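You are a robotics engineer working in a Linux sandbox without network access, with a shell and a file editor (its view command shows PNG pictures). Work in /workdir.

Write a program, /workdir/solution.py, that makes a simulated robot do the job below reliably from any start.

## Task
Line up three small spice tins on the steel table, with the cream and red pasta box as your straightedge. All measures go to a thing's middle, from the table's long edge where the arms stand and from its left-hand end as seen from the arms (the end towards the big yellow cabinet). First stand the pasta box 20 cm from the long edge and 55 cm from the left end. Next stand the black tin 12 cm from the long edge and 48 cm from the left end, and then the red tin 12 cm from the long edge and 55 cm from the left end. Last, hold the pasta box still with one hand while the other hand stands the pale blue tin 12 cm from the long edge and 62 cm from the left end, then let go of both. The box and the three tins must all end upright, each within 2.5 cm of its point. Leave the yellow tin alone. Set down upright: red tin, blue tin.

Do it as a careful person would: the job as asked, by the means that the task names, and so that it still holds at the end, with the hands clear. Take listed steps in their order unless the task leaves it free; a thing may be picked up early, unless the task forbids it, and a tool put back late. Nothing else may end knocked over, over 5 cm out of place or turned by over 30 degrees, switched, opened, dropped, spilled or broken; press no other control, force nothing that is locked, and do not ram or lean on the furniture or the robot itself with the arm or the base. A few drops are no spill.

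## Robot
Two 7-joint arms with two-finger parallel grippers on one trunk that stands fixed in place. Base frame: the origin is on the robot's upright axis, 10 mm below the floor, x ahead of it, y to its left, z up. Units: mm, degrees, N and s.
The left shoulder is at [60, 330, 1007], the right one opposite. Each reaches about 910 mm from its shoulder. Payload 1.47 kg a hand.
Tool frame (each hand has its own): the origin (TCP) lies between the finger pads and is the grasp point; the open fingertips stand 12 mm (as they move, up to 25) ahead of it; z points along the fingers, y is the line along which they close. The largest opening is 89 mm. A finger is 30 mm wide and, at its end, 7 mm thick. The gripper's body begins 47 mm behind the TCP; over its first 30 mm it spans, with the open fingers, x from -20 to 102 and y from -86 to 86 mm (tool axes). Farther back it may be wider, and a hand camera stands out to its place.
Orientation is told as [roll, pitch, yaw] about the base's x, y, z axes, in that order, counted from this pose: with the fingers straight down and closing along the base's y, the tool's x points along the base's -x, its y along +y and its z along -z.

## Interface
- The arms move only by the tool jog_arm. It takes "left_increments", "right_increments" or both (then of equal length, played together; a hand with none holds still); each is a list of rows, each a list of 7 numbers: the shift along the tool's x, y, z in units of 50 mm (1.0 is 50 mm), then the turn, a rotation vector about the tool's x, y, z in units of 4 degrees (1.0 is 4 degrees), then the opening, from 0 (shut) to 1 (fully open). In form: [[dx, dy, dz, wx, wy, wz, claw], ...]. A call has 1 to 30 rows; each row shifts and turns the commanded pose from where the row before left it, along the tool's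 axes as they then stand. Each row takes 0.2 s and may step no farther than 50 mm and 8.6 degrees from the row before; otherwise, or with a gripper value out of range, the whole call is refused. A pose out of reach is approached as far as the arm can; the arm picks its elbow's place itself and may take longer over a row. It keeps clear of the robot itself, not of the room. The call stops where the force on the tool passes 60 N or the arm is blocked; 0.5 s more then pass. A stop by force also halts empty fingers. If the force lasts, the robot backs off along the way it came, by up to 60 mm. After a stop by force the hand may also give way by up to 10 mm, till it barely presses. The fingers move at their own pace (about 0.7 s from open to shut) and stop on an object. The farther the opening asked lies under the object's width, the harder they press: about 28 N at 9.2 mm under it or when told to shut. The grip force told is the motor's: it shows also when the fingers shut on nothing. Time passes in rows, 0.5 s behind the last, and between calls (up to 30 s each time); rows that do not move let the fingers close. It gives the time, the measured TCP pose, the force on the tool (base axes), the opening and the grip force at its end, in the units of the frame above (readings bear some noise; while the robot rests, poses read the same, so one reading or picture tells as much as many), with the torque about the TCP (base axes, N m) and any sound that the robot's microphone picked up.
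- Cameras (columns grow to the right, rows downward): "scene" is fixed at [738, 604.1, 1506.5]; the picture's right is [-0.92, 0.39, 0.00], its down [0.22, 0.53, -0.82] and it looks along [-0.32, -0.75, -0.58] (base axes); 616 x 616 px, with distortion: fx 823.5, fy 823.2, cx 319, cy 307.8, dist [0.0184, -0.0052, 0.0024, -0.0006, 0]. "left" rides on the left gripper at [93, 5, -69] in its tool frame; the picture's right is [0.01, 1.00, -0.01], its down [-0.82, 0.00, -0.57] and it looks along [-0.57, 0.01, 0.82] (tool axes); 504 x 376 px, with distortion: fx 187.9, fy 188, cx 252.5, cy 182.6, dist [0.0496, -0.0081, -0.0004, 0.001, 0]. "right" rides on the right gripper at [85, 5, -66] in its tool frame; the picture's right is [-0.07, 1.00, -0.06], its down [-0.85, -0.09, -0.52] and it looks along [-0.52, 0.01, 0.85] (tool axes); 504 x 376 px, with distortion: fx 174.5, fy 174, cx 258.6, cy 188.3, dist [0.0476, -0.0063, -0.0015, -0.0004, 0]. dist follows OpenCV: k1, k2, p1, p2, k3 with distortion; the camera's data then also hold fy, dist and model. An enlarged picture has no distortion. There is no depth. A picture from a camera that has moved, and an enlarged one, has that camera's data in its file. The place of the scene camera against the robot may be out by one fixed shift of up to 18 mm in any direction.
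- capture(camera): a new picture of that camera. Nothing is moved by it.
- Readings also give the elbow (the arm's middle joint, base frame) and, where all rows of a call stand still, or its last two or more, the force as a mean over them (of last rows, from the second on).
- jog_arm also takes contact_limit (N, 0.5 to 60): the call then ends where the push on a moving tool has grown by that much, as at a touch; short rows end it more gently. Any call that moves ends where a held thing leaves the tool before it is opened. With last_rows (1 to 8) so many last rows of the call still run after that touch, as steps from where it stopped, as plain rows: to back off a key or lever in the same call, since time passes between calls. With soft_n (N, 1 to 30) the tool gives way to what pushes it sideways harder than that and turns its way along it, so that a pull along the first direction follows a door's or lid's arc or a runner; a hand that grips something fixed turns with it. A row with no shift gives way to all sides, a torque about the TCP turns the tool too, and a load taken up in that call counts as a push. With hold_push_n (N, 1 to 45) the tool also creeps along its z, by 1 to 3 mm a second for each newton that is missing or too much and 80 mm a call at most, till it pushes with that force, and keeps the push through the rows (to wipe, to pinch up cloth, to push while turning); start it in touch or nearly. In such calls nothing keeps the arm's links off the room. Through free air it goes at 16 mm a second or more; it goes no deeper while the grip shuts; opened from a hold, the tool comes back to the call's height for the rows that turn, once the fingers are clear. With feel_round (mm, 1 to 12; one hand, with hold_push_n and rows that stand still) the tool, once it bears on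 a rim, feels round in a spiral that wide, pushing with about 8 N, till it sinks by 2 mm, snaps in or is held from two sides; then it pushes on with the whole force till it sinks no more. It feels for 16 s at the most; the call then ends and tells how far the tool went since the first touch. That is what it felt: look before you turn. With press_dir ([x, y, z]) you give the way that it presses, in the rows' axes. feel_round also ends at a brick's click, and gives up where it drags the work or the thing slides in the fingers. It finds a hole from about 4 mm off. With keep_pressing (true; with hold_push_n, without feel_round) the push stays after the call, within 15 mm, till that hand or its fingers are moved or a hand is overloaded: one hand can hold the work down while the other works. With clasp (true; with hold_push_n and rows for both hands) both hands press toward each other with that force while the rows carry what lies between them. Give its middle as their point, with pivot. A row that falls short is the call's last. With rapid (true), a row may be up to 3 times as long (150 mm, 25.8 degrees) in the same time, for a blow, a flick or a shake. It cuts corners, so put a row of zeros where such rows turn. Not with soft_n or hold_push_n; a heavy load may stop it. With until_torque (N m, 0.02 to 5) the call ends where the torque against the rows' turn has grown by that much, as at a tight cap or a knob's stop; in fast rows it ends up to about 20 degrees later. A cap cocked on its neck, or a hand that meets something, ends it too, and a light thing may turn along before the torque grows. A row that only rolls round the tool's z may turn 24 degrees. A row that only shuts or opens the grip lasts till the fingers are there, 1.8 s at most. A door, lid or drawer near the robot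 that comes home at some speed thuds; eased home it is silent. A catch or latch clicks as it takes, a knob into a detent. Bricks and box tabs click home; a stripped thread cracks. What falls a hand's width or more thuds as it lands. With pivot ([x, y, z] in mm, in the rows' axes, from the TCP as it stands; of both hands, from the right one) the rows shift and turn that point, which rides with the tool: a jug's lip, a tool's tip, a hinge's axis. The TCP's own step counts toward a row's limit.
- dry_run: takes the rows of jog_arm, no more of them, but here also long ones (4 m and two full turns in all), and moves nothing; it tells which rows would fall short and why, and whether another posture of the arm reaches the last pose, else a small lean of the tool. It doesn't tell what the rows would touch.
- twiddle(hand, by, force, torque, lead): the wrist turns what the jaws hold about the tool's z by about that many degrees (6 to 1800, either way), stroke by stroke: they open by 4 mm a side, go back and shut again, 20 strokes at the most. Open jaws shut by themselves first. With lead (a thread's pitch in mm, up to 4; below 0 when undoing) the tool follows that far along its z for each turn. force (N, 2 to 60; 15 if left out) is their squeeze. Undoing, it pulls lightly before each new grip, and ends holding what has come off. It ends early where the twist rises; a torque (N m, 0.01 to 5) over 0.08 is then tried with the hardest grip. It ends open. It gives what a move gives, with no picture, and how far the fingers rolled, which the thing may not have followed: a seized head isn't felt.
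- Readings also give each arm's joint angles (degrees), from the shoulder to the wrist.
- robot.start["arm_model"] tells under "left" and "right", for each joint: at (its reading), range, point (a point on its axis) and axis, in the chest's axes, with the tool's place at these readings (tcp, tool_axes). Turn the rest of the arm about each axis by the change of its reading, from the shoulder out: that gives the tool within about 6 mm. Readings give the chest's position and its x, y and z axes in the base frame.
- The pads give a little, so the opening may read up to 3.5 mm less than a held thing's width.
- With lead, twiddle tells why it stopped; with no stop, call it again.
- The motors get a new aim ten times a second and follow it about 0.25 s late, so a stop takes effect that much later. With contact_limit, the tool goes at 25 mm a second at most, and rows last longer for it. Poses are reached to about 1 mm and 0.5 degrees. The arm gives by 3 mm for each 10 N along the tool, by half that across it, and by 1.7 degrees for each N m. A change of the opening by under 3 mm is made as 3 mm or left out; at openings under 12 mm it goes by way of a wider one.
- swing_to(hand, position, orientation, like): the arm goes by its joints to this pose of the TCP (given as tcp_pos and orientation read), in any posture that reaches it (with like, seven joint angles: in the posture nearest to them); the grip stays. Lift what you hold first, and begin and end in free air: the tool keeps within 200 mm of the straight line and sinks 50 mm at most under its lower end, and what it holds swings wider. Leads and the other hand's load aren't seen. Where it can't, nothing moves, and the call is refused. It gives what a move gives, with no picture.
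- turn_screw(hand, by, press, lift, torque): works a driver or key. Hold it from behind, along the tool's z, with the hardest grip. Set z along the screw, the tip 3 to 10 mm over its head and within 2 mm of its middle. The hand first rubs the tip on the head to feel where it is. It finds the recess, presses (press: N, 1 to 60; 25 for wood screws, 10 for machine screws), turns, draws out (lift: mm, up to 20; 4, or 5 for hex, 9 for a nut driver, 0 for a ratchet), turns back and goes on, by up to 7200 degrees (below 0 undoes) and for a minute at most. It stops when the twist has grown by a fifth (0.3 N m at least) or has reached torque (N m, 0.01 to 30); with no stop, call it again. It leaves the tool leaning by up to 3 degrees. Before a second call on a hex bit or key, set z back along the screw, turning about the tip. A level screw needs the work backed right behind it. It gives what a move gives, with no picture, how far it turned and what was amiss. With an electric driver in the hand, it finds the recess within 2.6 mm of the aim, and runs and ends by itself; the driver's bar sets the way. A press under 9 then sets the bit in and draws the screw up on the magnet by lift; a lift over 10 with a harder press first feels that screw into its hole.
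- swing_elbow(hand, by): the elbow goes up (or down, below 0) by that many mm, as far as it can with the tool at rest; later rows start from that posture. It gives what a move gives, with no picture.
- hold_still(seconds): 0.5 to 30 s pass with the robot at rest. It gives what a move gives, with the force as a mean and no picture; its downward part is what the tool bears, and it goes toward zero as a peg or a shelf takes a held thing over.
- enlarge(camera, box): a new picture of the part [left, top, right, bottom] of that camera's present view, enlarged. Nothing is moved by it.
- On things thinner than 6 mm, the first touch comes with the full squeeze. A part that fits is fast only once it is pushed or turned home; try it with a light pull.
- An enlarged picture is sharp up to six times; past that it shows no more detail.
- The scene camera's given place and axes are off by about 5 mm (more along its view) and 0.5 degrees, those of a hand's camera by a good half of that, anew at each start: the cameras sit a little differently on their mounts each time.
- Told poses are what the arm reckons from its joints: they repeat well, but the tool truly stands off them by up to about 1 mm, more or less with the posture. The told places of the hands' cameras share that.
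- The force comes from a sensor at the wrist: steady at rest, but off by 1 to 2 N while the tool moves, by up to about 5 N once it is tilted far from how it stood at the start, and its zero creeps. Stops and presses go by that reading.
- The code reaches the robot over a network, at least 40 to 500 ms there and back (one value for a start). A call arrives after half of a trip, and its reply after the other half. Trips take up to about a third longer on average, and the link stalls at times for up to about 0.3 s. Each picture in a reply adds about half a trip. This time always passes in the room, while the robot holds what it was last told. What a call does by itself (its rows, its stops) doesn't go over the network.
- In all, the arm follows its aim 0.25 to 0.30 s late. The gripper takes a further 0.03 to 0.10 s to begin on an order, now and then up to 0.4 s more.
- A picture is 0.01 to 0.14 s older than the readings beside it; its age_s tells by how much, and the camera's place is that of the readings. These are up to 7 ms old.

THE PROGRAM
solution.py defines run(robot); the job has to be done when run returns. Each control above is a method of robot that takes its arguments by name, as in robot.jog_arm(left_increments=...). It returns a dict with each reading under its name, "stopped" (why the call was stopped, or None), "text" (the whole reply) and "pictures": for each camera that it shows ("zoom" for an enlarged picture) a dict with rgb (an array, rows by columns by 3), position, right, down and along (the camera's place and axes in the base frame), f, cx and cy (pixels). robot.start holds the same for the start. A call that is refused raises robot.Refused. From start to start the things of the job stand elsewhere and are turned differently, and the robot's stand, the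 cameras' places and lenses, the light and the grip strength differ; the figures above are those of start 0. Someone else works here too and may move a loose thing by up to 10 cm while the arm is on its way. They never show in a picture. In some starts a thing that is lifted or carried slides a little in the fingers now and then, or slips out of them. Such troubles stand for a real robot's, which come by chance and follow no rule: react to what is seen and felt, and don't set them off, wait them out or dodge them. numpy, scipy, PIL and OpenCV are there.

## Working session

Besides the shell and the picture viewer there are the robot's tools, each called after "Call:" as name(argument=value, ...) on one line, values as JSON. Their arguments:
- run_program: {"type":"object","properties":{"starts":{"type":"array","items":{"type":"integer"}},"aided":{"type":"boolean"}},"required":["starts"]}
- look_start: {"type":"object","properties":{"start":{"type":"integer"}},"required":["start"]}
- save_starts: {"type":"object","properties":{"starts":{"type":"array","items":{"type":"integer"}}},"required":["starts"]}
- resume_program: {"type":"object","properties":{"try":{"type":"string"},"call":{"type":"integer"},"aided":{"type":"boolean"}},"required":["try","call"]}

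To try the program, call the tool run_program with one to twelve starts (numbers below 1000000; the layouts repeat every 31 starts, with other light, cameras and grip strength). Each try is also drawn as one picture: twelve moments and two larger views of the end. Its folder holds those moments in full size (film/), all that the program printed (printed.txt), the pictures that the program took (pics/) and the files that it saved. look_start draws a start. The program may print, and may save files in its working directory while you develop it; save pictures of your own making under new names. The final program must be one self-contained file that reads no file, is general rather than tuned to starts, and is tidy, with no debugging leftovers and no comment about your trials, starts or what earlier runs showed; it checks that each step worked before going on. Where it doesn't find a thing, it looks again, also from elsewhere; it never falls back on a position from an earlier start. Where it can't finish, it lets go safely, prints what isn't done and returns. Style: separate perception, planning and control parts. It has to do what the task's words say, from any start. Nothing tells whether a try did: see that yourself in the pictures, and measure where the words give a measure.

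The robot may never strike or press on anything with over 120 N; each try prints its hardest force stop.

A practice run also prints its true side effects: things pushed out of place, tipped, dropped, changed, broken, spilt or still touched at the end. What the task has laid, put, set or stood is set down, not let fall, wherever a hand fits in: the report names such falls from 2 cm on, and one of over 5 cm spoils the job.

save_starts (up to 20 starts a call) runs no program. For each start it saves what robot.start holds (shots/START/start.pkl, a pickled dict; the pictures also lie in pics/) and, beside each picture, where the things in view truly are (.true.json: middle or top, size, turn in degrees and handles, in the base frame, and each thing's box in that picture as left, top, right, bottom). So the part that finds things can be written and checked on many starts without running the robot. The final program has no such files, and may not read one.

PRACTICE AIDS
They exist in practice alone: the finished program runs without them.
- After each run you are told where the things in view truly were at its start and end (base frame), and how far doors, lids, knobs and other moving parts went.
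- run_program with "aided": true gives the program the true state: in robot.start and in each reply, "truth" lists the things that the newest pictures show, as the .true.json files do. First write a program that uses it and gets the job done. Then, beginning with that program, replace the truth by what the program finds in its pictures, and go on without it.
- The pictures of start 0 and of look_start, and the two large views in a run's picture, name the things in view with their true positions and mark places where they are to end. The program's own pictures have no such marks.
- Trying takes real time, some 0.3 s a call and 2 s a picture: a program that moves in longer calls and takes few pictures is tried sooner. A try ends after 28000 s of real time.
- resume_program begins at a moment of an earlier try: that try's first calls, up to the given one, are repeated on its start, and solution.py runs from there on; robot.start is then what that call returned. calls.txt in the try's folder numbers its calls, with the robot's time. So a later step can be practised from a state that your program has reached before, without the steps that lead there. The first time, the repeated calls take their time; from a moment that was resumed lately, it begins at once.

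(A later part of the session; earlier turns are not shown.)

```bash
cd /workdir && ls && ls src dev && wc -l src/*.py && cat dev/build.sh && cat src/10_model.py src/20_view.py
```

```text
__pycache__
dev
pics
runs
shots
solution.py
src
start0
dev:
base.py
build.sh
chk.py
d.sh
dbg_tail.py
ed.py
exp_lay.py
exp_survey.py
grip.py
load.py
m0.png
m1.png
maps.py
mock.py
mont.py
opts.py
plantest.py
slides.py
sol.py
summ.py
tinstat.py
v.png
worlds.pkl

src:
10_model.py
20_view.py
30_find.py
40_plan.py
50_control.py
60_task.py
  139 src/10_model.py
  150 src/20_view.py
  440 src/30_find.py
  365 src/40_plan.py
  132 src/50_control.py
  298 src/60_task.py
 1524 total
#!/bin/bash
# dev build: src/*.py + debug tail -> solution.py
cd /workdir; cat src/*.py dev/dbg_tail.py > solution.py; python3 -m py_compile solution.py
"""Line up three spice tins in front of the pasta box on the steel table.

Parts: the robot's geometry, perception (pictures to a model of the table top),
planning (grasps and paths in that model), control (moves with checks) and the task.
Units are mm, degrees and N, in the base frame.
"""
from contextlib import suppress
from dataclasses import dataclass, replace
from heapq import merge
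from itertools import chain, islice, product

import cv2
import numpy as np
from scipy import ndimage, optimize, signal
from scipy.spatial.transform import Rotation

# Where each thing's middle is to stand: (from the long edge, from the left end).
GOALS = {"box": (200, 550), "black": (120, 480), "red": (120, 550), "blue": (120, 620)}
TIN_DIAMETER, TIN_HEIGHT = 48.0, 62.0
NOTES = {}  # DBG
TIN_SIZE = np.array([TIN_DIAMETER, TIN_DIAMETER, TIN_HEIGHT])


class Trouble(Exception):
    """A step did not work out as planned."""


# =====================================================================================
# Geometry of the robot
#
# A hand's pose is [x, y, z, heading, lean]. The fingers always close along a level line.
# Heading is the compass direction of the hand's camera side; lean swings the fingers
# from straight down towards that side.
# =====================================================================================

HANDS = ("left", "right")
OTHER = {"left": "right", "right": "left"}
SHOULDER = {"left": np.array([60.0, 330.0, 1007.0]), "right": np.array([60.0, -330.0, 1007.0])}
UPPER_ARM, FOREARM, WRIST_OFFSET, HAND_LENGTH = 297.7, 351.2, 76.0, 247.0
MAX_OPENING = 89.0
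UP = np.array([0.0, 0.0, 1.0])
FINGERS_DOWN = np.diag([-1.0, 1.0, -1.0])


def norm(vector):
    return np.linalg.norm(vector, axis=-1)


def unit(vector):
    return vector / np.maximum(norm(vector), 1e-9)[..., None]


def dot(a, b):
    return np.sum(a * b, axis=-1)


def across(vector, axis):
    """The unit direction of the part of vector that is square to the unit axis."""
    return unit(vector - dot(vector, axis)[..., None] * axis)


def wrap(angle, period=360.0):
    return (angle + period / 2) % period - period / 2


def level(heading):
    """The level unit vector with this compass direction."""
    angle = np.radians(heading)
    return np.stack([np.cos(angle), np.sin(angle), np.zeros_like(angle)], axis=-1)


def bearing(vector):
    return np.degrees(np.arctan2(vector[..., 1], vector[..., 0]))


def tool_axes(pose):
    """The tool's x, y and z axes as columns, for any array of poses."""
    ahead, lean = level(pose[..., 3]), np.radians(pose[..., 4])[..., None]
    x = ahead * np.cos(lean) + UP * np.sin(lean)
    z = ahead * np.sin(lean) - UP * np.cos(lean)
    return np.stack([x, np.cross(z, x), z], axis=-1)


def unwound(hand, position, heading):
    """The heading counted so that turning evenly towards it never passes the wrist's end stop."""
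    outward = bearing(position - SHOULDER[hand])
    return outward + wrap(heading - outward)


def fingertip(opening):
    """How far the fingertips stand ahead of the TCP; the linkage swings them out as they shut."""
    return np.sqrt(54.7 ** 2 - (opening / 2 - 9.5) ** 2) - 29.0


def hand_spheres(opening, camera):
    """Spheres [x, y, z, radius] that fill the gripper and its camera, in the tool frame."""
    tip, half = fingertip(opening), opening / 2
    housing = np.asarray(camera) + [7, 0, -12]
    strut = np.array([35.0, 0.0, -122.0])
    spheres = [[*housing, 21], [*(0.6 * housing + 0.4 * strut), 10], [*(0.3 * housing + 0.7 * strut), 10],
               [0, 0, -163, 46], [0, 0, -205, 42], [0, 0, -HAND_LENGTH, 42]]
    for side in (-1, 1):
        spheres += [[x, side * (half + 7), tip - back, 7.5] for x in (-9, 9) for back in (6, 19, 32)]
        spheres += [[0, side * (half + 10), tip - 47, 13], [0, side * (half + 25), tip - 62, 13],
                    [0, side * (half + 29), -66, 15]]
        spheres += [[x, side * y, -62, 17] for x in (-11, 11) for y in (12, 36)]
        spheres += [[0, side * 22, -92, 31], [0, side * 14, -125, 37]]
    return np.array(spheres, float)


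def arm_posture(hand, pose):
    """Spheres from the wrist to the elbow with the elbow up, and the slack (about mm) left
    before the arm is stretched or a wrist joint is at its end."""
    axes = tool_axes(pose)
    x, z = axes[..., 0], axes[..., 2]
    shoulder = SHOULDER[hand]
    back = pose[..., :3] - HAND_LENGTH * z
    elbow = shoulder + 200 * UP
    for _ in range(3):
        offset = across(elbow + 75 * UP - back, z)
        wrist = back + WRIST_OFFSET * offset
        span = norm(wrist - shoulder)
        line = unit(wrist - shoulder)
        along = np.clip((span ** 2 + UPPER_ARM ** 2 - FOREARM ** 2) / (2 * span), -UPPER_ARM, UPPER_ARM)
        elbow = shoulder + along[..., None] * line + np.sqrt(UPPER_ARM ** 2 - along ** 2)[..., None] * across(UP, line)
    roll = np.degrees(np.arccos(np.clip(-dot(offset, x), -1, 1)))
    bend = np.degrees(np.arccos(np.clip(dot(unit(wrist - elbow - 75 * UP), z), -1, 1)))
    slack = np.minimum.reduce([UPPER_ARM + FOREARM - span, span - 200, 2 * (165 - roll), bend - 14])
    centres = [(wrist + back) / 2 + 15 * z] + [wrist + part * (elbow - wrist) for part in np.linspace(0, 1, 6)]
    radii = np.broadcast_to(np.array([46.0, 62, 58, 52, 50, 50, 50])[:, None], slack.shape + (7, 1))
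    return np.concatenate([np.stack(centres, axis=-2), radii], axis=-1), slack


def riding(pose, spheres):
    """Tool-frame spheres in the base frame, for any array of poses."""
    centres = pose[..., None, :3] + spheres[:, :3] @ np.swapaxes(tool_axes(pose), -1, -2)
    return np.concatenate([centres, np.broadcast_to(spheres[:, 3:], centres.shape[:-1] + (1,))], axis=-1)


# =====================================================================================
# Perception
# =====================================================================================

def disc(radius):
    return cv2.getStructuringElement(cv2.MORPH_ELLIPSE, (2 * radius + 1, 2 * radius + 1))


def morph(mask, operation, radius):
    return cv2.morphologyEx(mask.astype(np.uint8), operation, disc(radius)).astype(bool)


def blur(image, sigma):
    return cv2.GaussianBlur(np.asarray(image, np.float32), (0, 0), sigma)


def sample(image, pixels):
    """The image's values at an array of [column, row] places; 0 outside it."""
    flat = pixels.reshape(-1, 2).astype(np.float32)
    padded = np.resize(flat, (len(flat) // 1024 + 1, 1024, 2))
    values = cv2.remap(np.asarray(image, np.float32), padded, None, cv2.INTER_LINEAR)
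    return values.reshape(-1, *image.shape[2:])[:len(flat)].reshape(pixels.shape[:-1] + image.shape[2:])


class View:
    """One picture with its camera, the part that the robot leaves open, and the bare table in it.

    colour holds [lightness, redness, yellowness] as logarithms against the table's own
    colour, which takes out the camera's brightness and colour cast.
    """

    def __init__(self, hand, picture, robot_spheres):
        self.hand, self.rgb = hand, np.ascontiguousarray(picture["rgb"], np.uint8)
        self.origin = np.array(picture["position"], float)
        self.axes = np.array([picture["right"], picture["down"], picture["along"]], float)
        self.focal = np.array([picture["f"], picture.get("fy", picture["f"])], float)
        self.centre = np.array([picture["cx"], picture["cy"]], float)
        self.distortion = np.array(picture.get("dist", np.zeros(5)), float)
        red, green, blue = np.moveaxis(np.log(self.rgb.astype(np.float32) + 12), -1, 0)
        self.colour = np.dstack([(red + green + blue) / 3, red - green, (red + green) / 2 - blue])
        self.open = ~self._covered(robot_spheres)
        self.bare = self._bare_table()

    def project(self, points):
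        """[column, row] of each point; far outside the picture for those out of view."""
        local = (points - self.origin) @ self.axes.T
        depth = np.maximum(local[..., 2], 1e-3)
        x, y = local[..., 0] / depth, local[..., 1] / depth
        shrink = np.minimum(1, 20 / np.maximum(np.hypot(x, y), 1e-9))
        x, y = x * shrink, y * shrink
        k1, k2, p1, p2 = self.distortion[:4]
        r2 = np.minimum(x * x + y * y, norm(self.centre / self.focal) ** 2)
        gain = 1 + k1 * r2 + k2 * r2 * r2
        bent = np.stack([x * gain + 2 * p1 * x * y + p2 * (r2 + 2 * x * x),
                         y * gain + 2 * p2 * x * y + p1 * (r2 + 2 * y * y)], axis=-1)
        return bent * self.focal + self.centre

    def rays(self, pixels):
        matrix = np.array([[self.focal[0], 0, self.centre[0]], [0, self.focal[1], self.centre[1]], [0, 0, 1]])
        flat = cv2.undistortPoints(np.array(pixels, float).reshape(-1, 1, 2), matrix, self.distortion)[:, 0]
        return np.column_stack([flat, np.ones(len(flat))]) @ self.axes

    def sees(self, points):
        return sample(self.open, self.project(points)) > 0.99

    def sees_table(self, points):
        """Whether the sight line through each point ends on bare table."""
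        return sample(morph(self.bare, cv2.MORPH_DILATE, 1), self.project(points)) > 0.5

    def outline(self, points):
        """The mask of the convex body with these corner points."""
        mask = np.zeros(self.colour.shape[:2], np.uint8)
        cv2.fillConvexPoly(mask, cv2.convexHull(np.round(self.project(points)).astype(np.int32)), 1)
        return mask.astype(bool)

    def _covered(self, spheres):
        mask = np.zeros(self.colour.shape[:2], bool)
        turn = np.linspace(0, 2 * np.pi, 16, endpoint=False)[:, None]
        for *centre, radius in spheres:
            sight = centre - self.origin
            if sight @ self.axes[2] > 0.5 * radius and norm(sight) > 1.5 * radius:
                side = across(self.axes[0], unit(sight))
                ring = np.cos(turn) * side + np.sin(turn) * np.cross(unit(sight), side)
                mask |= self.outline(centre + (radius + 6) * ring)
        return mask

    def _bare_table(self):
        """Large, smooth patches of the commonest bright colour. Also balances colour on it."""
        soft = blur(self.colour, 1.0)
        soft[..., 1:] = blur(self.colour, 1.6)[..., 1:]
        slope = np.zeros(soft.shape[:2], np.float32)
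        for order in ((1, 0), (0, 1)):
            change = cv2.Sobel(soft, cv2.CV_32F, *order) / 8
            # A shadow's slope is the same over a wide patch, so its median there cancels it.
            coded = np.clip(change[..., 0], -0.025, 0.025) * 4000 + 128.5
            change[..., 0] -= (cv2.medianBlur(coded.astype(np.uint8), 11) - 128.0) / 4000
            slope = np.hypot(slope, norm(change))
        bright = self.open & (soft[..., 0] > np.percentile(soft[..., 0][self.open], 92) - 0.3)
        calm = bright & (slope <= np.percentile(slope[bright], 60))
        white = np.median(soft[calm], axis=0)
        self.colour -= white
        soft -= white
        limit = max(0.008, 3.4 * np.median(slope[calm])) * np.exp(-1.2 * np.minimum(soft[..., 0], 0))
        plain = self.open & (slope < limit) & (norm(soft[..., 1:]) < 0.06) & (soft[..., 0] > -0.6)
        labels, _ = ndimage.label(morph(~ndimage.binary_opening(~plain, np.ones((2, 2))), cv2.MORPH_ERODE, 4))
        areas = np.bincount(labels.ravel())
        whiter = np.bincount(labels.ravel(), soft[..., 0].ravel()) > 0.08 * areas
        areas[0] = 0
        return ndimage.binary_dilation((areas > np.where(whiter, 0.6, 0.08) * areas.max())[labels], iterations=9, mask=plain)


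def remounted(view, error):
    """A view's origin and axes with its camera shifted and turned by error, in the camera's own axes."""
    return view.origin + error[:3] @ view.axes, Rotation.from_rotvec(error[3:], degrees=True).as_matrix() @ view.axes


def mount_errors(views):
    """How each hand's camera sits off its told place, such that sight lines to the same spot meet."""
    sift, matcher = cv2.SIFT_create(contrastThreshold=0.015, enable_precise_upscale=True), cv2.BFMatcher()
    spots = []
    for view in views:
        places, looks = sift.detectAndCompute(cv2.cvtColor(view.rgb, cv2.COLOR_RGB2GRAY), view.open.astype(np.uint8))
        if len(places) > 10:
            spots.append((view, unit(view.rays([place.pt for place in places])) @ view.axes.T, looks))
    pairs = []
    for index, (view_a, rays_a, looks_a) in enumerate(spots):
        for view_b, rays_b, looks_b in spots[:index]:
            same = [best for best, second in matcher.knnMatch(looks_a, looks_b, k=2) if best.distance < 0.75 * second.distance]
            pairs.append((view_a, rays_a[[m.queryIdx for m in same]], view_b, rays_b[[m.trainIdx for m in same]]))
    usual = np.array([3, 3, 3, 0.3, 0.3, 0.3])

    def by_hand(values):
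        return dict(zip(HANDS, values.reshape(2, 6) * usual))

    def misses(values, spread):
        errors, gaps = by_hand(values), [values]
        for view_a, rays_a, view_b, rays_b in pairs:
            origin_a, axes_a = remounted(view_a, errors[view_a.hand])
            origin_b, axes_b = remounted(view_b, errors[view_b.hand])
            plane_a, plane_b = np.cross(origin_b - origin_a, rays_a @ axes_a), np.cross(origin_b - origin_a, rays_b @ axes_b)
            gap = np.degrees(dot(plane_a, rays_b @ axes_b) / (np.hypot(norm(plane_a), norm(plane_b)) + 1)) / spread
            gaps.append(gap / np.sqrt(1 + gap ** 2))
        return np.concatenate(gaps)

    values = np.zeros(12)
    for spread in (1.0, 0.5, 0.25):
        values = optimize.least_squares(misses, values, args=(spread,), max_nfev=15).x
    return by_hand(values)
```

```bash
cd /workdir && cat src/30_find.py
```

```text
@dataclass
class Table:
    """The table top: its near left corner, and the heading that leads away from the long edge."""
    corner: np.ndarray
    heading: float

    @property
    def top(self):
        return self.corner[2]

    def point(self, inward, along):
        return (self.corner + np.asarray(inward)[..., None] * level(self.heading)
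                + np.asarray(along)[..., None] * level(self.heading - 90))

    def measures(self, points):
        offset = points - self.corner
        return np.stack([offset @ level(self.heading), offset @ level(self.heading - 90)], axis=-1)


@dataclass
class Thing:
    """A tin or the box: the middle of its foot, and its size along its heading, across it and up.

    A tin that lies on its side has its lid towards its heading, and counts as a block.
    """
    name: str
    foot: np.ndarray
    size: np.ndarray
    heading: float = 0.0
    lying: bool = False

    @property
    def round(self):
        return self.name != "box" and not self.lying

    @property
    def upright(self):
        return replace(self, size=TIN_SIZE, lying=False) if self.lying else self

    @property
    def axes(self):
        return np.array([level(self.heading), level(self.heading + 90), UP])

    @property
    def middle(self):
        return self.foot + self.size[2] / 2 * UP

    def near(self, other, distance, turn):
        in_line = self.round or abs(wrap(self.heading - other.heading, 360 if self.lying else 180)) < turn
        return self.lying == other.lying and in_line and norm(self.foot - other.foot) < distance

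    def corners(self, grown=0.0):
        if self.round:
            ring = level(np.arange(0, 360, 20.0))[:, :2]
        else:
            ring = np.array([[1, 1], [-1, 1], [-1, -1], [1, -1]])
        signs = np.array([[*place, up] for up in (-1, 1) for place in ring])
        return self.middle + signs * (self.size / 2 + grown) @ self.axes

    def hides(self, origin, points):
        """Whether it stands between a camera and each point."""
        axes = replace(self, heading=bearing(origin - self.foot)).axes if self.round else self.axes
        start, run = (origin - self.middle) @ axes.T, (points - origin) @ axes.T + 1e-9
        one, other = (self.size / 2 - start) / run, (-self.size / 2 - start) / run
        return np.minimum(one, other).max(axis=-1) < np.minimum(np.maximum(one, other).min(axis=-1), 1)

    def distance(self, points):
        """How far each point lies outside it (below 0 inside)."""
        local = (points - self.middle) @ self.axes.T
        if self.round:
            beyond = [np.hypot(local[..., 0], local[..., 1]) - self.size[0] / 2]
        else:
            beyond = [np.abs(local[..., k]) - self.size[k] / 2 for k in (0, 1)]
        beyond.append(np.abs(local[..., 2]) - self.size[2] / 2)
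        return np.sqrt(sum(np.maximum(b, 0) ** 2 for b in beyond)) + np.minimum(np.maximum.reduce(beyond), 0)


def fit_edges(views, model, values, feature, reaches, slack):
    """Fit a model's edges to the pictures.

    model(values) gives points on the edges and each edge's outward direction;
    feature(view) gives an image that falls off outwards across them.
    reaches are the search widths in mm of the rounds; slack is how far each value may well move.
    Returns the values and the share of the points in view that lie on an edge.
    """
    first = np.array(values, float)
    values, share = first, 0.0
    images = [feature(view) for view in views]
    for reach in reaches:
        points, outward = model(values)
        found, tried = [], 0
        for view, image in zip(views, images):
            pixels = view.project(points)
            along = view.project(points + np.cross(UP, outward)) - pixels
            normal = unit(along[:, ::-1] * [1, -1])
            normal *= np.sign(dot(normal, view.project(points + outward) - pixels))[:, None]
            scale = view.focal[0] / np.maximum((points - view.origin) @ view.axes[2], 50)
            steps = np.linspace(-1, 1, 41) * np.maximum(reach * scale, 2.0)[:, None]
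            line = pixels[:, None] + steps[..., None] * normal[:, None]
            seen = sample(view.open, line).min(axis=1) > 0.99
            fall = sample(image, line - normal[:, None]) - sample(image, line + normal[:, None])
            index = np.flatnonzero(seen & (fall.max(axis=1) > 0.05))
            found.append((view, index, line[index, fall.argmax(axis=1)[index]], normal[index] / scale[index, None]))
            tried += seen.sum()

        def misses(trial):
            places = model(trial)[0]
            return np.concatenate([dot(view.project(places[index]) - edge, normal) for view, index, edge, normal in found])

        values = optimize.least_squares(lambda trial: np.append(misses(trial), (trial - first) / slack), values,
                                        loss="cauchy", f_scale=max(2.0, reach / 4), x_scale=slack, max_nfev=30).x
        share = (np.abs(misses(values)) < 4).sum() / max(tried, 20)
    return values, share


def find_table(views):
    """The table top from where the bare patches end towards the robot and towards the left."""
    rims = []
    for view in views:
        filled = ndimage.binary_fill_holes(view.bare)
        dark = morph(view.open & (view.colour[..., 0] < -0.35), cv2.MORPH_DILATE, 4)
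        rows, columns = np.nonzero(morph(filled, cv2.MORPH_GRADIENT, 1) & ~filled & dark)
        if len(rows):
            rims.append((view, view.rays(np.column_stack([columns, rows])), filled))

    def rim_points(top, outward):
        found = []
        for view, rays, filled in rims:
            points = view.origin + rays * ((top - view.origin[2]) / rays[:, 2:])
            found.append(points[sample(filled, view.project(points - 15 * outward)) > 0.5])
        return np.concatenate(found)

    def best_line(points, outward):
        counts = ndimage.gaussian_filter1d(np.histogram(points @ outward, 1000, (-1000, 1000))[0] * 1.0, 2)
        return counts.max(), (2 * counts.argmax() - 999) * outward

    best = (0, None)
    for top in np.arange(-220, 0, 10) + SHOULDER["left"][2]:
        near, left = rim_points(top, level(180)), rim_points(top, level(90))
        for heading in np.arange(-25, 25.1, 0.5):
            (near_count, near_shift), (left_count, left_shift) = (best_line(near, level(heading + 180)),
                                                                  best_line(left, level(heading + 90)))
            if near_count * left_count > best[0]:
                best = (near_count * left_count, [*(near_shift + left_shift)[:2], top, heading])
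    if best[1] is None:
        return None

    def edges(values):
        table = Table(values[:3], values[3])
        long, end = np.arange(15, 900, 12.0), np.arange(15, 400, 8.0)
        return (np.vstack([table.point(0 * long, long), table.point(end, 0 * end)]),
                level(values[3] + np.append(0 * long + 180, 0 * end + 90)))

    def lightness(view):
        return blur(np.exp(view.colour[..., 0]), 0.6)

    values, share = fit_edges(views, edges, best[1], lightness, (14, 7, 5), np.array([20, 20, 20, 2.0]))
    return Table(values[:3], values[3]) if share > 0.4 else None


def table_grid(table, cell):
    """Points that cover the work area of the table top."""
    return table.point(*np.meshgrid(np.arange(-20, 500, cell), np.arange(-20, 1060, cell), indexing="ij"))


def lid_likeness(view, grid, cell):
    """For each point of a level grid: how well a lid's rim and inner ring show round it, and how much is in view."""
    pixels = view.project(grid)
    seen = ndimage.binary_erosion(sample(view.open, pixels) > 0.99, iterations=2).astype(np.float32)
    flat = blur(sample(view.colour, pixels), 0.7)
    slope = np.gradient(flat, axis=0) + 1j * np.gradient(flat, axis=1)
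    direction = (slope ** 2).sum(-1) / ((np.abs(slope) ** 2).sum(-1) + 0.02 ** 2) * seen
    span = np.arange(-int(30 / cell), int(30 / cell) + 1) * cell
    offset = span[:, None] + 1j * span
    part = np.abs(offset) / (TIN_DIAMETER / 2)
    rings = np.exp(-0.5 * ((part - 0.97) / 0.08) ** 2) + np.exp(-0.5 * ((part - 0.55) / 0.08) ** 2)
    rings /= rings.sum()
    likeness = signal.fftconvolve(direction, rings * np.exp(-2j * np.angle(offset)), "same").real
    return likeness, signal.fftconvolve(seen, rings, "same")


def find_lid(views, near, reach):
    """The likeliest lid's middle within reach of a point and at its height, with its likeness."""
    span = np.arange(-reach - 32, reach + 32.1)
    grid = near + np.stack(np.broadcast_arrays(span[:, None], span, 0.0), axis=-1)
    likeness, seen = np.sum([lid_likeness(view, grid, 1.0) for view in views], axis=0)
    likeness = np.where(norm(grid - near) <= reach, likeness / np.maximum(seen, 0.8), -1)
    return grid.reshape(-1, 3)[likeness.argmax()], likeness.max()


def colour_name(colour):
    if colour is None:
        return None
    lightness, redness, yellowness = colour
    if redness > 0.2 and redness > 0.7 * yellowness:
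        return "red"
    if lightness + 2 * yellowness < -0.45 and lightness < -0.82:
        return "black"
    if yellowness > 0.25:
        return "yellow"
    return "blue" if yellowness + redness < 0.08 and lightness > -0.82 else None


def usual_colour(views, patch, others):
    """The median colour of the points patch(view) where nothing hides them; None if too few show."""
    colours = []
    for view in views:
        points = patch(view).reshape(-1, 3)
        shown = view.sees(points) & ~np.any([other.hides(view.origin, points) for other in others], axis=0)
        colours.extend(sample(view.colour, view.project(points))[shown])
    return np.median(colours, axis=0) if len(colours) > 20 else None


def has_steel_lid(views, tin, others):
    lid = tin.foot + TIN_HEIGHT * UP + level(np.arange(0, 360, 30.0)) * TIN_DIAMETER / 6
    colour = usual_colour(views, lambda view: lid, others)
    return colour is not None and norm(colour[1:]) < 0.1 and colour[0] > -0.65


def wall_colour(views, tin, others):
    def below_label(view):
        sight = unit(view.origin - tin.foot)
        heights = np.linspace(0.12, 0.55, round(12 * norm(sight[:2]))) * TIN_HEIGHT
        return tin.foot + level(bearing(sight) + np.linspace(-55, 55, 15)) * TIN_DIAMETER / 2 + heights[:, None, None] * UP

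    return usual_colour(views, below_label, others)


def find_tins(views, table, others):
    """The standing tins by name, from the lids on which several views agree."""
    cell = 2.0
    grid = table_grid(table, cell) + TIN_HEIGHT * UP
    each = np.array([blur(cv2.dilate(lid_likeness(view, grid, cell)[0], disc(1)), 0.8) for view in views])
    likeness = np.sort(each, axis=0)[-4:].mean(axis=0)
    peaks = (likeness == cv2.dilate(likeness, disc(20))) & (likeness > 0.33)
    found = []
    for at in sorted(zip(*np.nonzero(peaks)), key=lambda at: -likeness[at]):
        showing = [view for view, one in zip(views, each) if one[at] > 0.22]
        tin = Thing("tin", find_lid(showing, grid[at], reach=4)[0] - TIN_HEIGHT * UP, TIN_SIZE)
        if has_steel_lid(showing, tin, others):
            found.append((tin, showing))
    tins = {}
    for tin, showing in found:
        name = colour_name(wall_colour(showing, tin, others + [other for other, _ in found if other is not tin]))
        if name and name not in tins:
            tins[name] = replace(tin, name=name)
        else: print("DBG odd tin", name, np.round(tin.foot), len(showing))
    return tins


def creaminess(view):
    """From 0 to 1: how much each pixel is like the box's bright cream top."""
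    lightness, redness, yellowness = np.moveaxis(blur(view.colour, 0.7), -1, 0)
    return np.clip(np.minimum.reduce([(lightness + 0.2) / 0.2, yellowness / 0.1, (0.32 - yellowness) / 0.1,
                                      (0.18 - np.abs(redness)) / 0.08]), 0, 1)


def cream_tops(views, table, height):
    """Box-sized cream rectangles at this height on which the views agree, each with how well they do."""
    cell = 3.0
    grid = table_grid(table, cell) + height * UP
    cream = seen = 0
    for view in views:
        pixels = view.project(grid)
        cream = cream + sample(view.open & (creaminess(view) > 0.5), pixels)
        seen = seen + sample(view.open, pixels)
    share = cream / np.maximum(seen, min(2, len(views)))
    labels, count = ndimage.label(morph(share > 0.55, cv2.MORPH_OPEN, 3))
    for label in range(1, count + 1):
        patch = labels == label
        centre, (length, width), heading = cv2.minAreaRect(grid[patch][:, :2].astype(np.float32))
        if length < width:
            length, width, heading = width, length, heading + 90
        if 100 < length < 160 and 38 < width < 72:
            yield (share[patch] ** 3).sum(), Thing("box", np.array([*centre, table.top]),
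                                                  np.array([length + cell, width + cell, height]), heading)


def refine_box(views, box, size_slack):
    """The box with the edges of its top fitted to the views, and the share of them that fit."""
    def as_box(values):
        return Thing("box", np.array([*values[:2], box.foot[2]]), values[3:], values[2])

    long, short = np.linspace(-0.9, 0.9, 14), np.linspace(-0.75, 0.75, 6)
    places = [[a, b, 1] for b in (-1, 1) for a in long] + [[a, b, 1] for a in (-1, 1) for b in short]
    outward = np.trunc(places) * [1, 1, 0]

    def edges(values):
        trial = as_box(values)
        return trial.middle + places * trial.size / 2 @ trial.axes, outward @ trial.axes

    values, share = fit_edges(views, edges, [*box.foot[:2], box.heading, *box.size], creaminess, (10, 5),
                              np.array([20, 20, 10] + [size_slack] * 3))
    return as_box(values), share


def has_red_band(views, box):
    red = []
    for side, outward in ((0, box.axes[0]), (0, -box.axes[0]), (1, box.axes[1]), (1, -box.axes[1])):
        row = np.linspace(-0.45, 0.45, 12)[:, None] * box.size[1 - side] * box.axes[1 - side]
        band = box.foot + outward * box.size[side] / 2 + row + np.linspace(0.1, 0.35, 8)[:, None, None] * box.size[2] * UP
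        for view in views:
            if unit(view.origin - box.middle) @ outward > 0.3:
                red.extend(sample(view.colour[..., 1], view.project(band))[view.sees(band)] > 0.22)
    return np.sum(red) >= 0.15 * len(red)


def find_box(views, table):
    """The standing pasta box: a cream top over sides with a red band."""
    tops = [top for height in range(160, 225, 8) for top in cream_tops(views, table, height)]
    for _, box in sorted(tops, key=lambda top: -top[0]):
        box, share = refine_box(views, box, 10)
        if share > 0.5 and 155 < box.size[2] < 225 and has_red_band(views, box):
            return box
    return None


HEIGHT_CELL, TALLEST, SMALLEST_FOOTPRINT = 5.0, 330.0, 1250.0
THIN_RIM_HEIGHT = 150.0  # up to here a crate may have rims too thin to be made out


def surface_evidence(views, points):
    """For each point: whether enough views show it, and whether they do so in one colour, unlike empty air."""
    colours = np.ma.array([sample(view.colour, view.project(points)) for view in views])
    colours[~np.array([view.sees(points) for view in views])] = np.ma.masked
    usual = np.ma.median(colours, axis=0)
    allowed = np.array([0.2, 0.09, 0.09]) + 0.25 * np.abs(usual)
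    second_worst, worst = np.sort((np.abs(colours - usual) / allowed).filled(0).max(axis=-1), axis=0)[-2:]
    count = colours[..., 0].count(axis=0)
    return count >= 3, np.where(count >= 5, second_worst, worst) < 1


def unexplained(view, things):
    """The mask of what is neither the robot, nor bare table, nor one of the given things."""
    known = [morph(view.bare, cv2.MORPH_DILATE, 1)] + [view.outline(thing.corners(grown=8)) for thing in things]
    return view.open & ~np.any(known, axis=0)


def footprints(views, table, things):
    """The cells of the work area on which something else than the given things may stand."""
    grid = table_grid(table, HEIGHT_CELL)
    clear = sum(view.sees_table(grid) for view in views)
    covered = sum(sample(unexplained(view, things), view.project(grid)) > 0.5 for view in views)
    on_table = (table.measures(grid) > 8).all(axis=-1)
    taken = morph(morph(on_table & (covered > 1.5 * clear), cv2.MORPH_OPEN, 1), cv2.MORPH_CLOSE, 2)
    unseen = on_table & (covered + clear == 0)
    for thing in things:
        taken &= thing.distance(grid) > 6
        unseen &= thing.distance(grid) > 25
    labels, _ = ndimage.label(morph(taken, cv2.MORPH_OPEN, 3) | morph(unseen, cv2.MORPH_OPEN, 3))
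    return (labels > 0) & (np.bincount(labels.ravel())[labels] * HEIGHT_CELL ** 2 > SMALLEST_FOOTPRINT)


def carved_heights(views, table, taken):
    """How high something may stand on each taken cell.

    A sight line that ends on bare table is free, and so is all above it. Two views have to agree.
    What is left is cut down to the highest point nearby that may be a surface, unless the views end there.
    """
    levels = np.arange(0, TALLEST + 1, HEIGHT_CELL)
    columns = table_grid(table, HEIGHT_CELL)[taken][:, None] + levels[:, None] * UP
    lowest = [np.where(view.sees_table(columns), levels, TALLEST).min(axis=1) for view in views]
    heights = np.zeros(taken.shape)
    heights[taken] = np.maximum(np.sort(lowest, axis=0)[1], TIN_HEIGHT)
    shown, alike = np.zeros((2, *taken.shape, len(levels)), bool)
    shown[taken], alike[taken] = surface_evidence(views, columns)
    surface = ndimage.binary_opening(shown & alike & (levels <= heights[..., None]), np.ones((3, 3, 1)))
    tops = (surface * levels).max(axis=-1)
    tops[taken & (tops >= (shown * levels).max(axis=-1) - 15)] = TALLEST
    heights = np.minimum(heights, np.maximum(cv2.dilate(tops, disc(9)) + HEIGHT_CELL, THIN_RIM_HEIGHT))
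    return ndimage.grey_opening(ndimage.grey_closing(heights, 3), 3)


def white_tops(views, table, things):
    """The height of white top faces over each cell. They give away cartons whose sides blend into the table."""
    levels = np.arange(100, TALLEST - 50, 2 * HEIGHT_CELL)
    points = table_grid(table, HEIGHT_CELL)[:, :, None] + levels[:, None] * UP
    white = other = 0
    for view in views:
        colour, strange, pixels = blur(view.colour, 1.0), unexplained(view, things), view.project(points)
        mask = strange & (colour[..., 0] > -0.2) & (norm(colour[..., 1:]) < 0.12)
        white = white + sample(mask, pixels)
        other = other + sample((strange | view.bare) & ~mask, pixels)
    faces = ndimage.binary_opening((white > 3) & (white > 3 * other), np.ones((6, 6, 1)))
    return cv2.dilate((faces * levels).max(axis=-1), disc(2))


def height_map(views, table, things):
    """How high anything but the given things may stand on each cell of the work area."""
    return np.maximum(carved_heights(views, table, footprints(views, table, things)), white_tops(views, table, things))


@dataclass
class Scene:
    """All that is known of the table top."""
    table: Table
    things: dict
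    heights: np.ndarray

    def goal(self, name):
        """The thing as it is to stand in the end; the box runs along the table's edge."""
        return replace(self.things[name].upright, foot=self.table.point(*GOALS[name]), heading=self.table.heading + 90)

    def in_place(self, name, distance, turn):
        return name in self.things and self.things[name].near(self.goal(name), distance, turn)

    def with_room_round(self, name):
        """The scene with the low patches right beside a thing taken for table that the thing hides or shades."""
        beside = self.things[name].distance(table_grid(self.table, HEIGHT_CELL)) < 50
        return replace(self, heights=np.where(beside & (self.heights <= THIN_RIM_HEIGHT), 0, self.heights))


def understand(views, table):
    box = find_box(views, table)
    things = {"box": box} if box else {}
    things.update(find_tins(views, table, list(things.values())))
    return Scene(table, things, height_map(views, table, things.values()))


def is_gone(views, thing):
    """Whether a view shows bare table where the thing stood."""
    return any(view.sees_table(thing.corners(grown=-10)).mean() > 0.6 for view in views)


def confirm(view, thing):
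    """The thing as a close view shows it, or None if it is not about where it is expected."""
    if thing.lying:
        return None if is_gone([view], thing) else thing
    if thing.round:
        lid, likeness = find_lid([view], thing.foot + TIN_HEIGHT * UP, reach=16)
        # A slanting view takes a slight error in the lid's height for a shift along its line of sight.
        sight = (lid - view.origin) / (lid - view.origin)[2] - UP
        lid = lid + sight * np.clip(dot(thing.foot - lid, sight) / (dot(sight, sight) + 0.1), -3, 3)
        print("DBG confirm", thing.name, np.round(lid - thing.foot, 1), round(likeness, 2))
        return replace(thing, foot=lid - TIN_HEIGHT * UP) if likeness > 0.3 else None
    box, share = refine_box([view], thing, 0.5)
    print("DBG confirm box", np.round(box.foot - thing.foot, 1), np.round(box.size - thing.size, 1), round(box.heading - thing.heading, 1), round(share, 2))
    return replace(box, size=thing.size) if share > 0.6 else None
```

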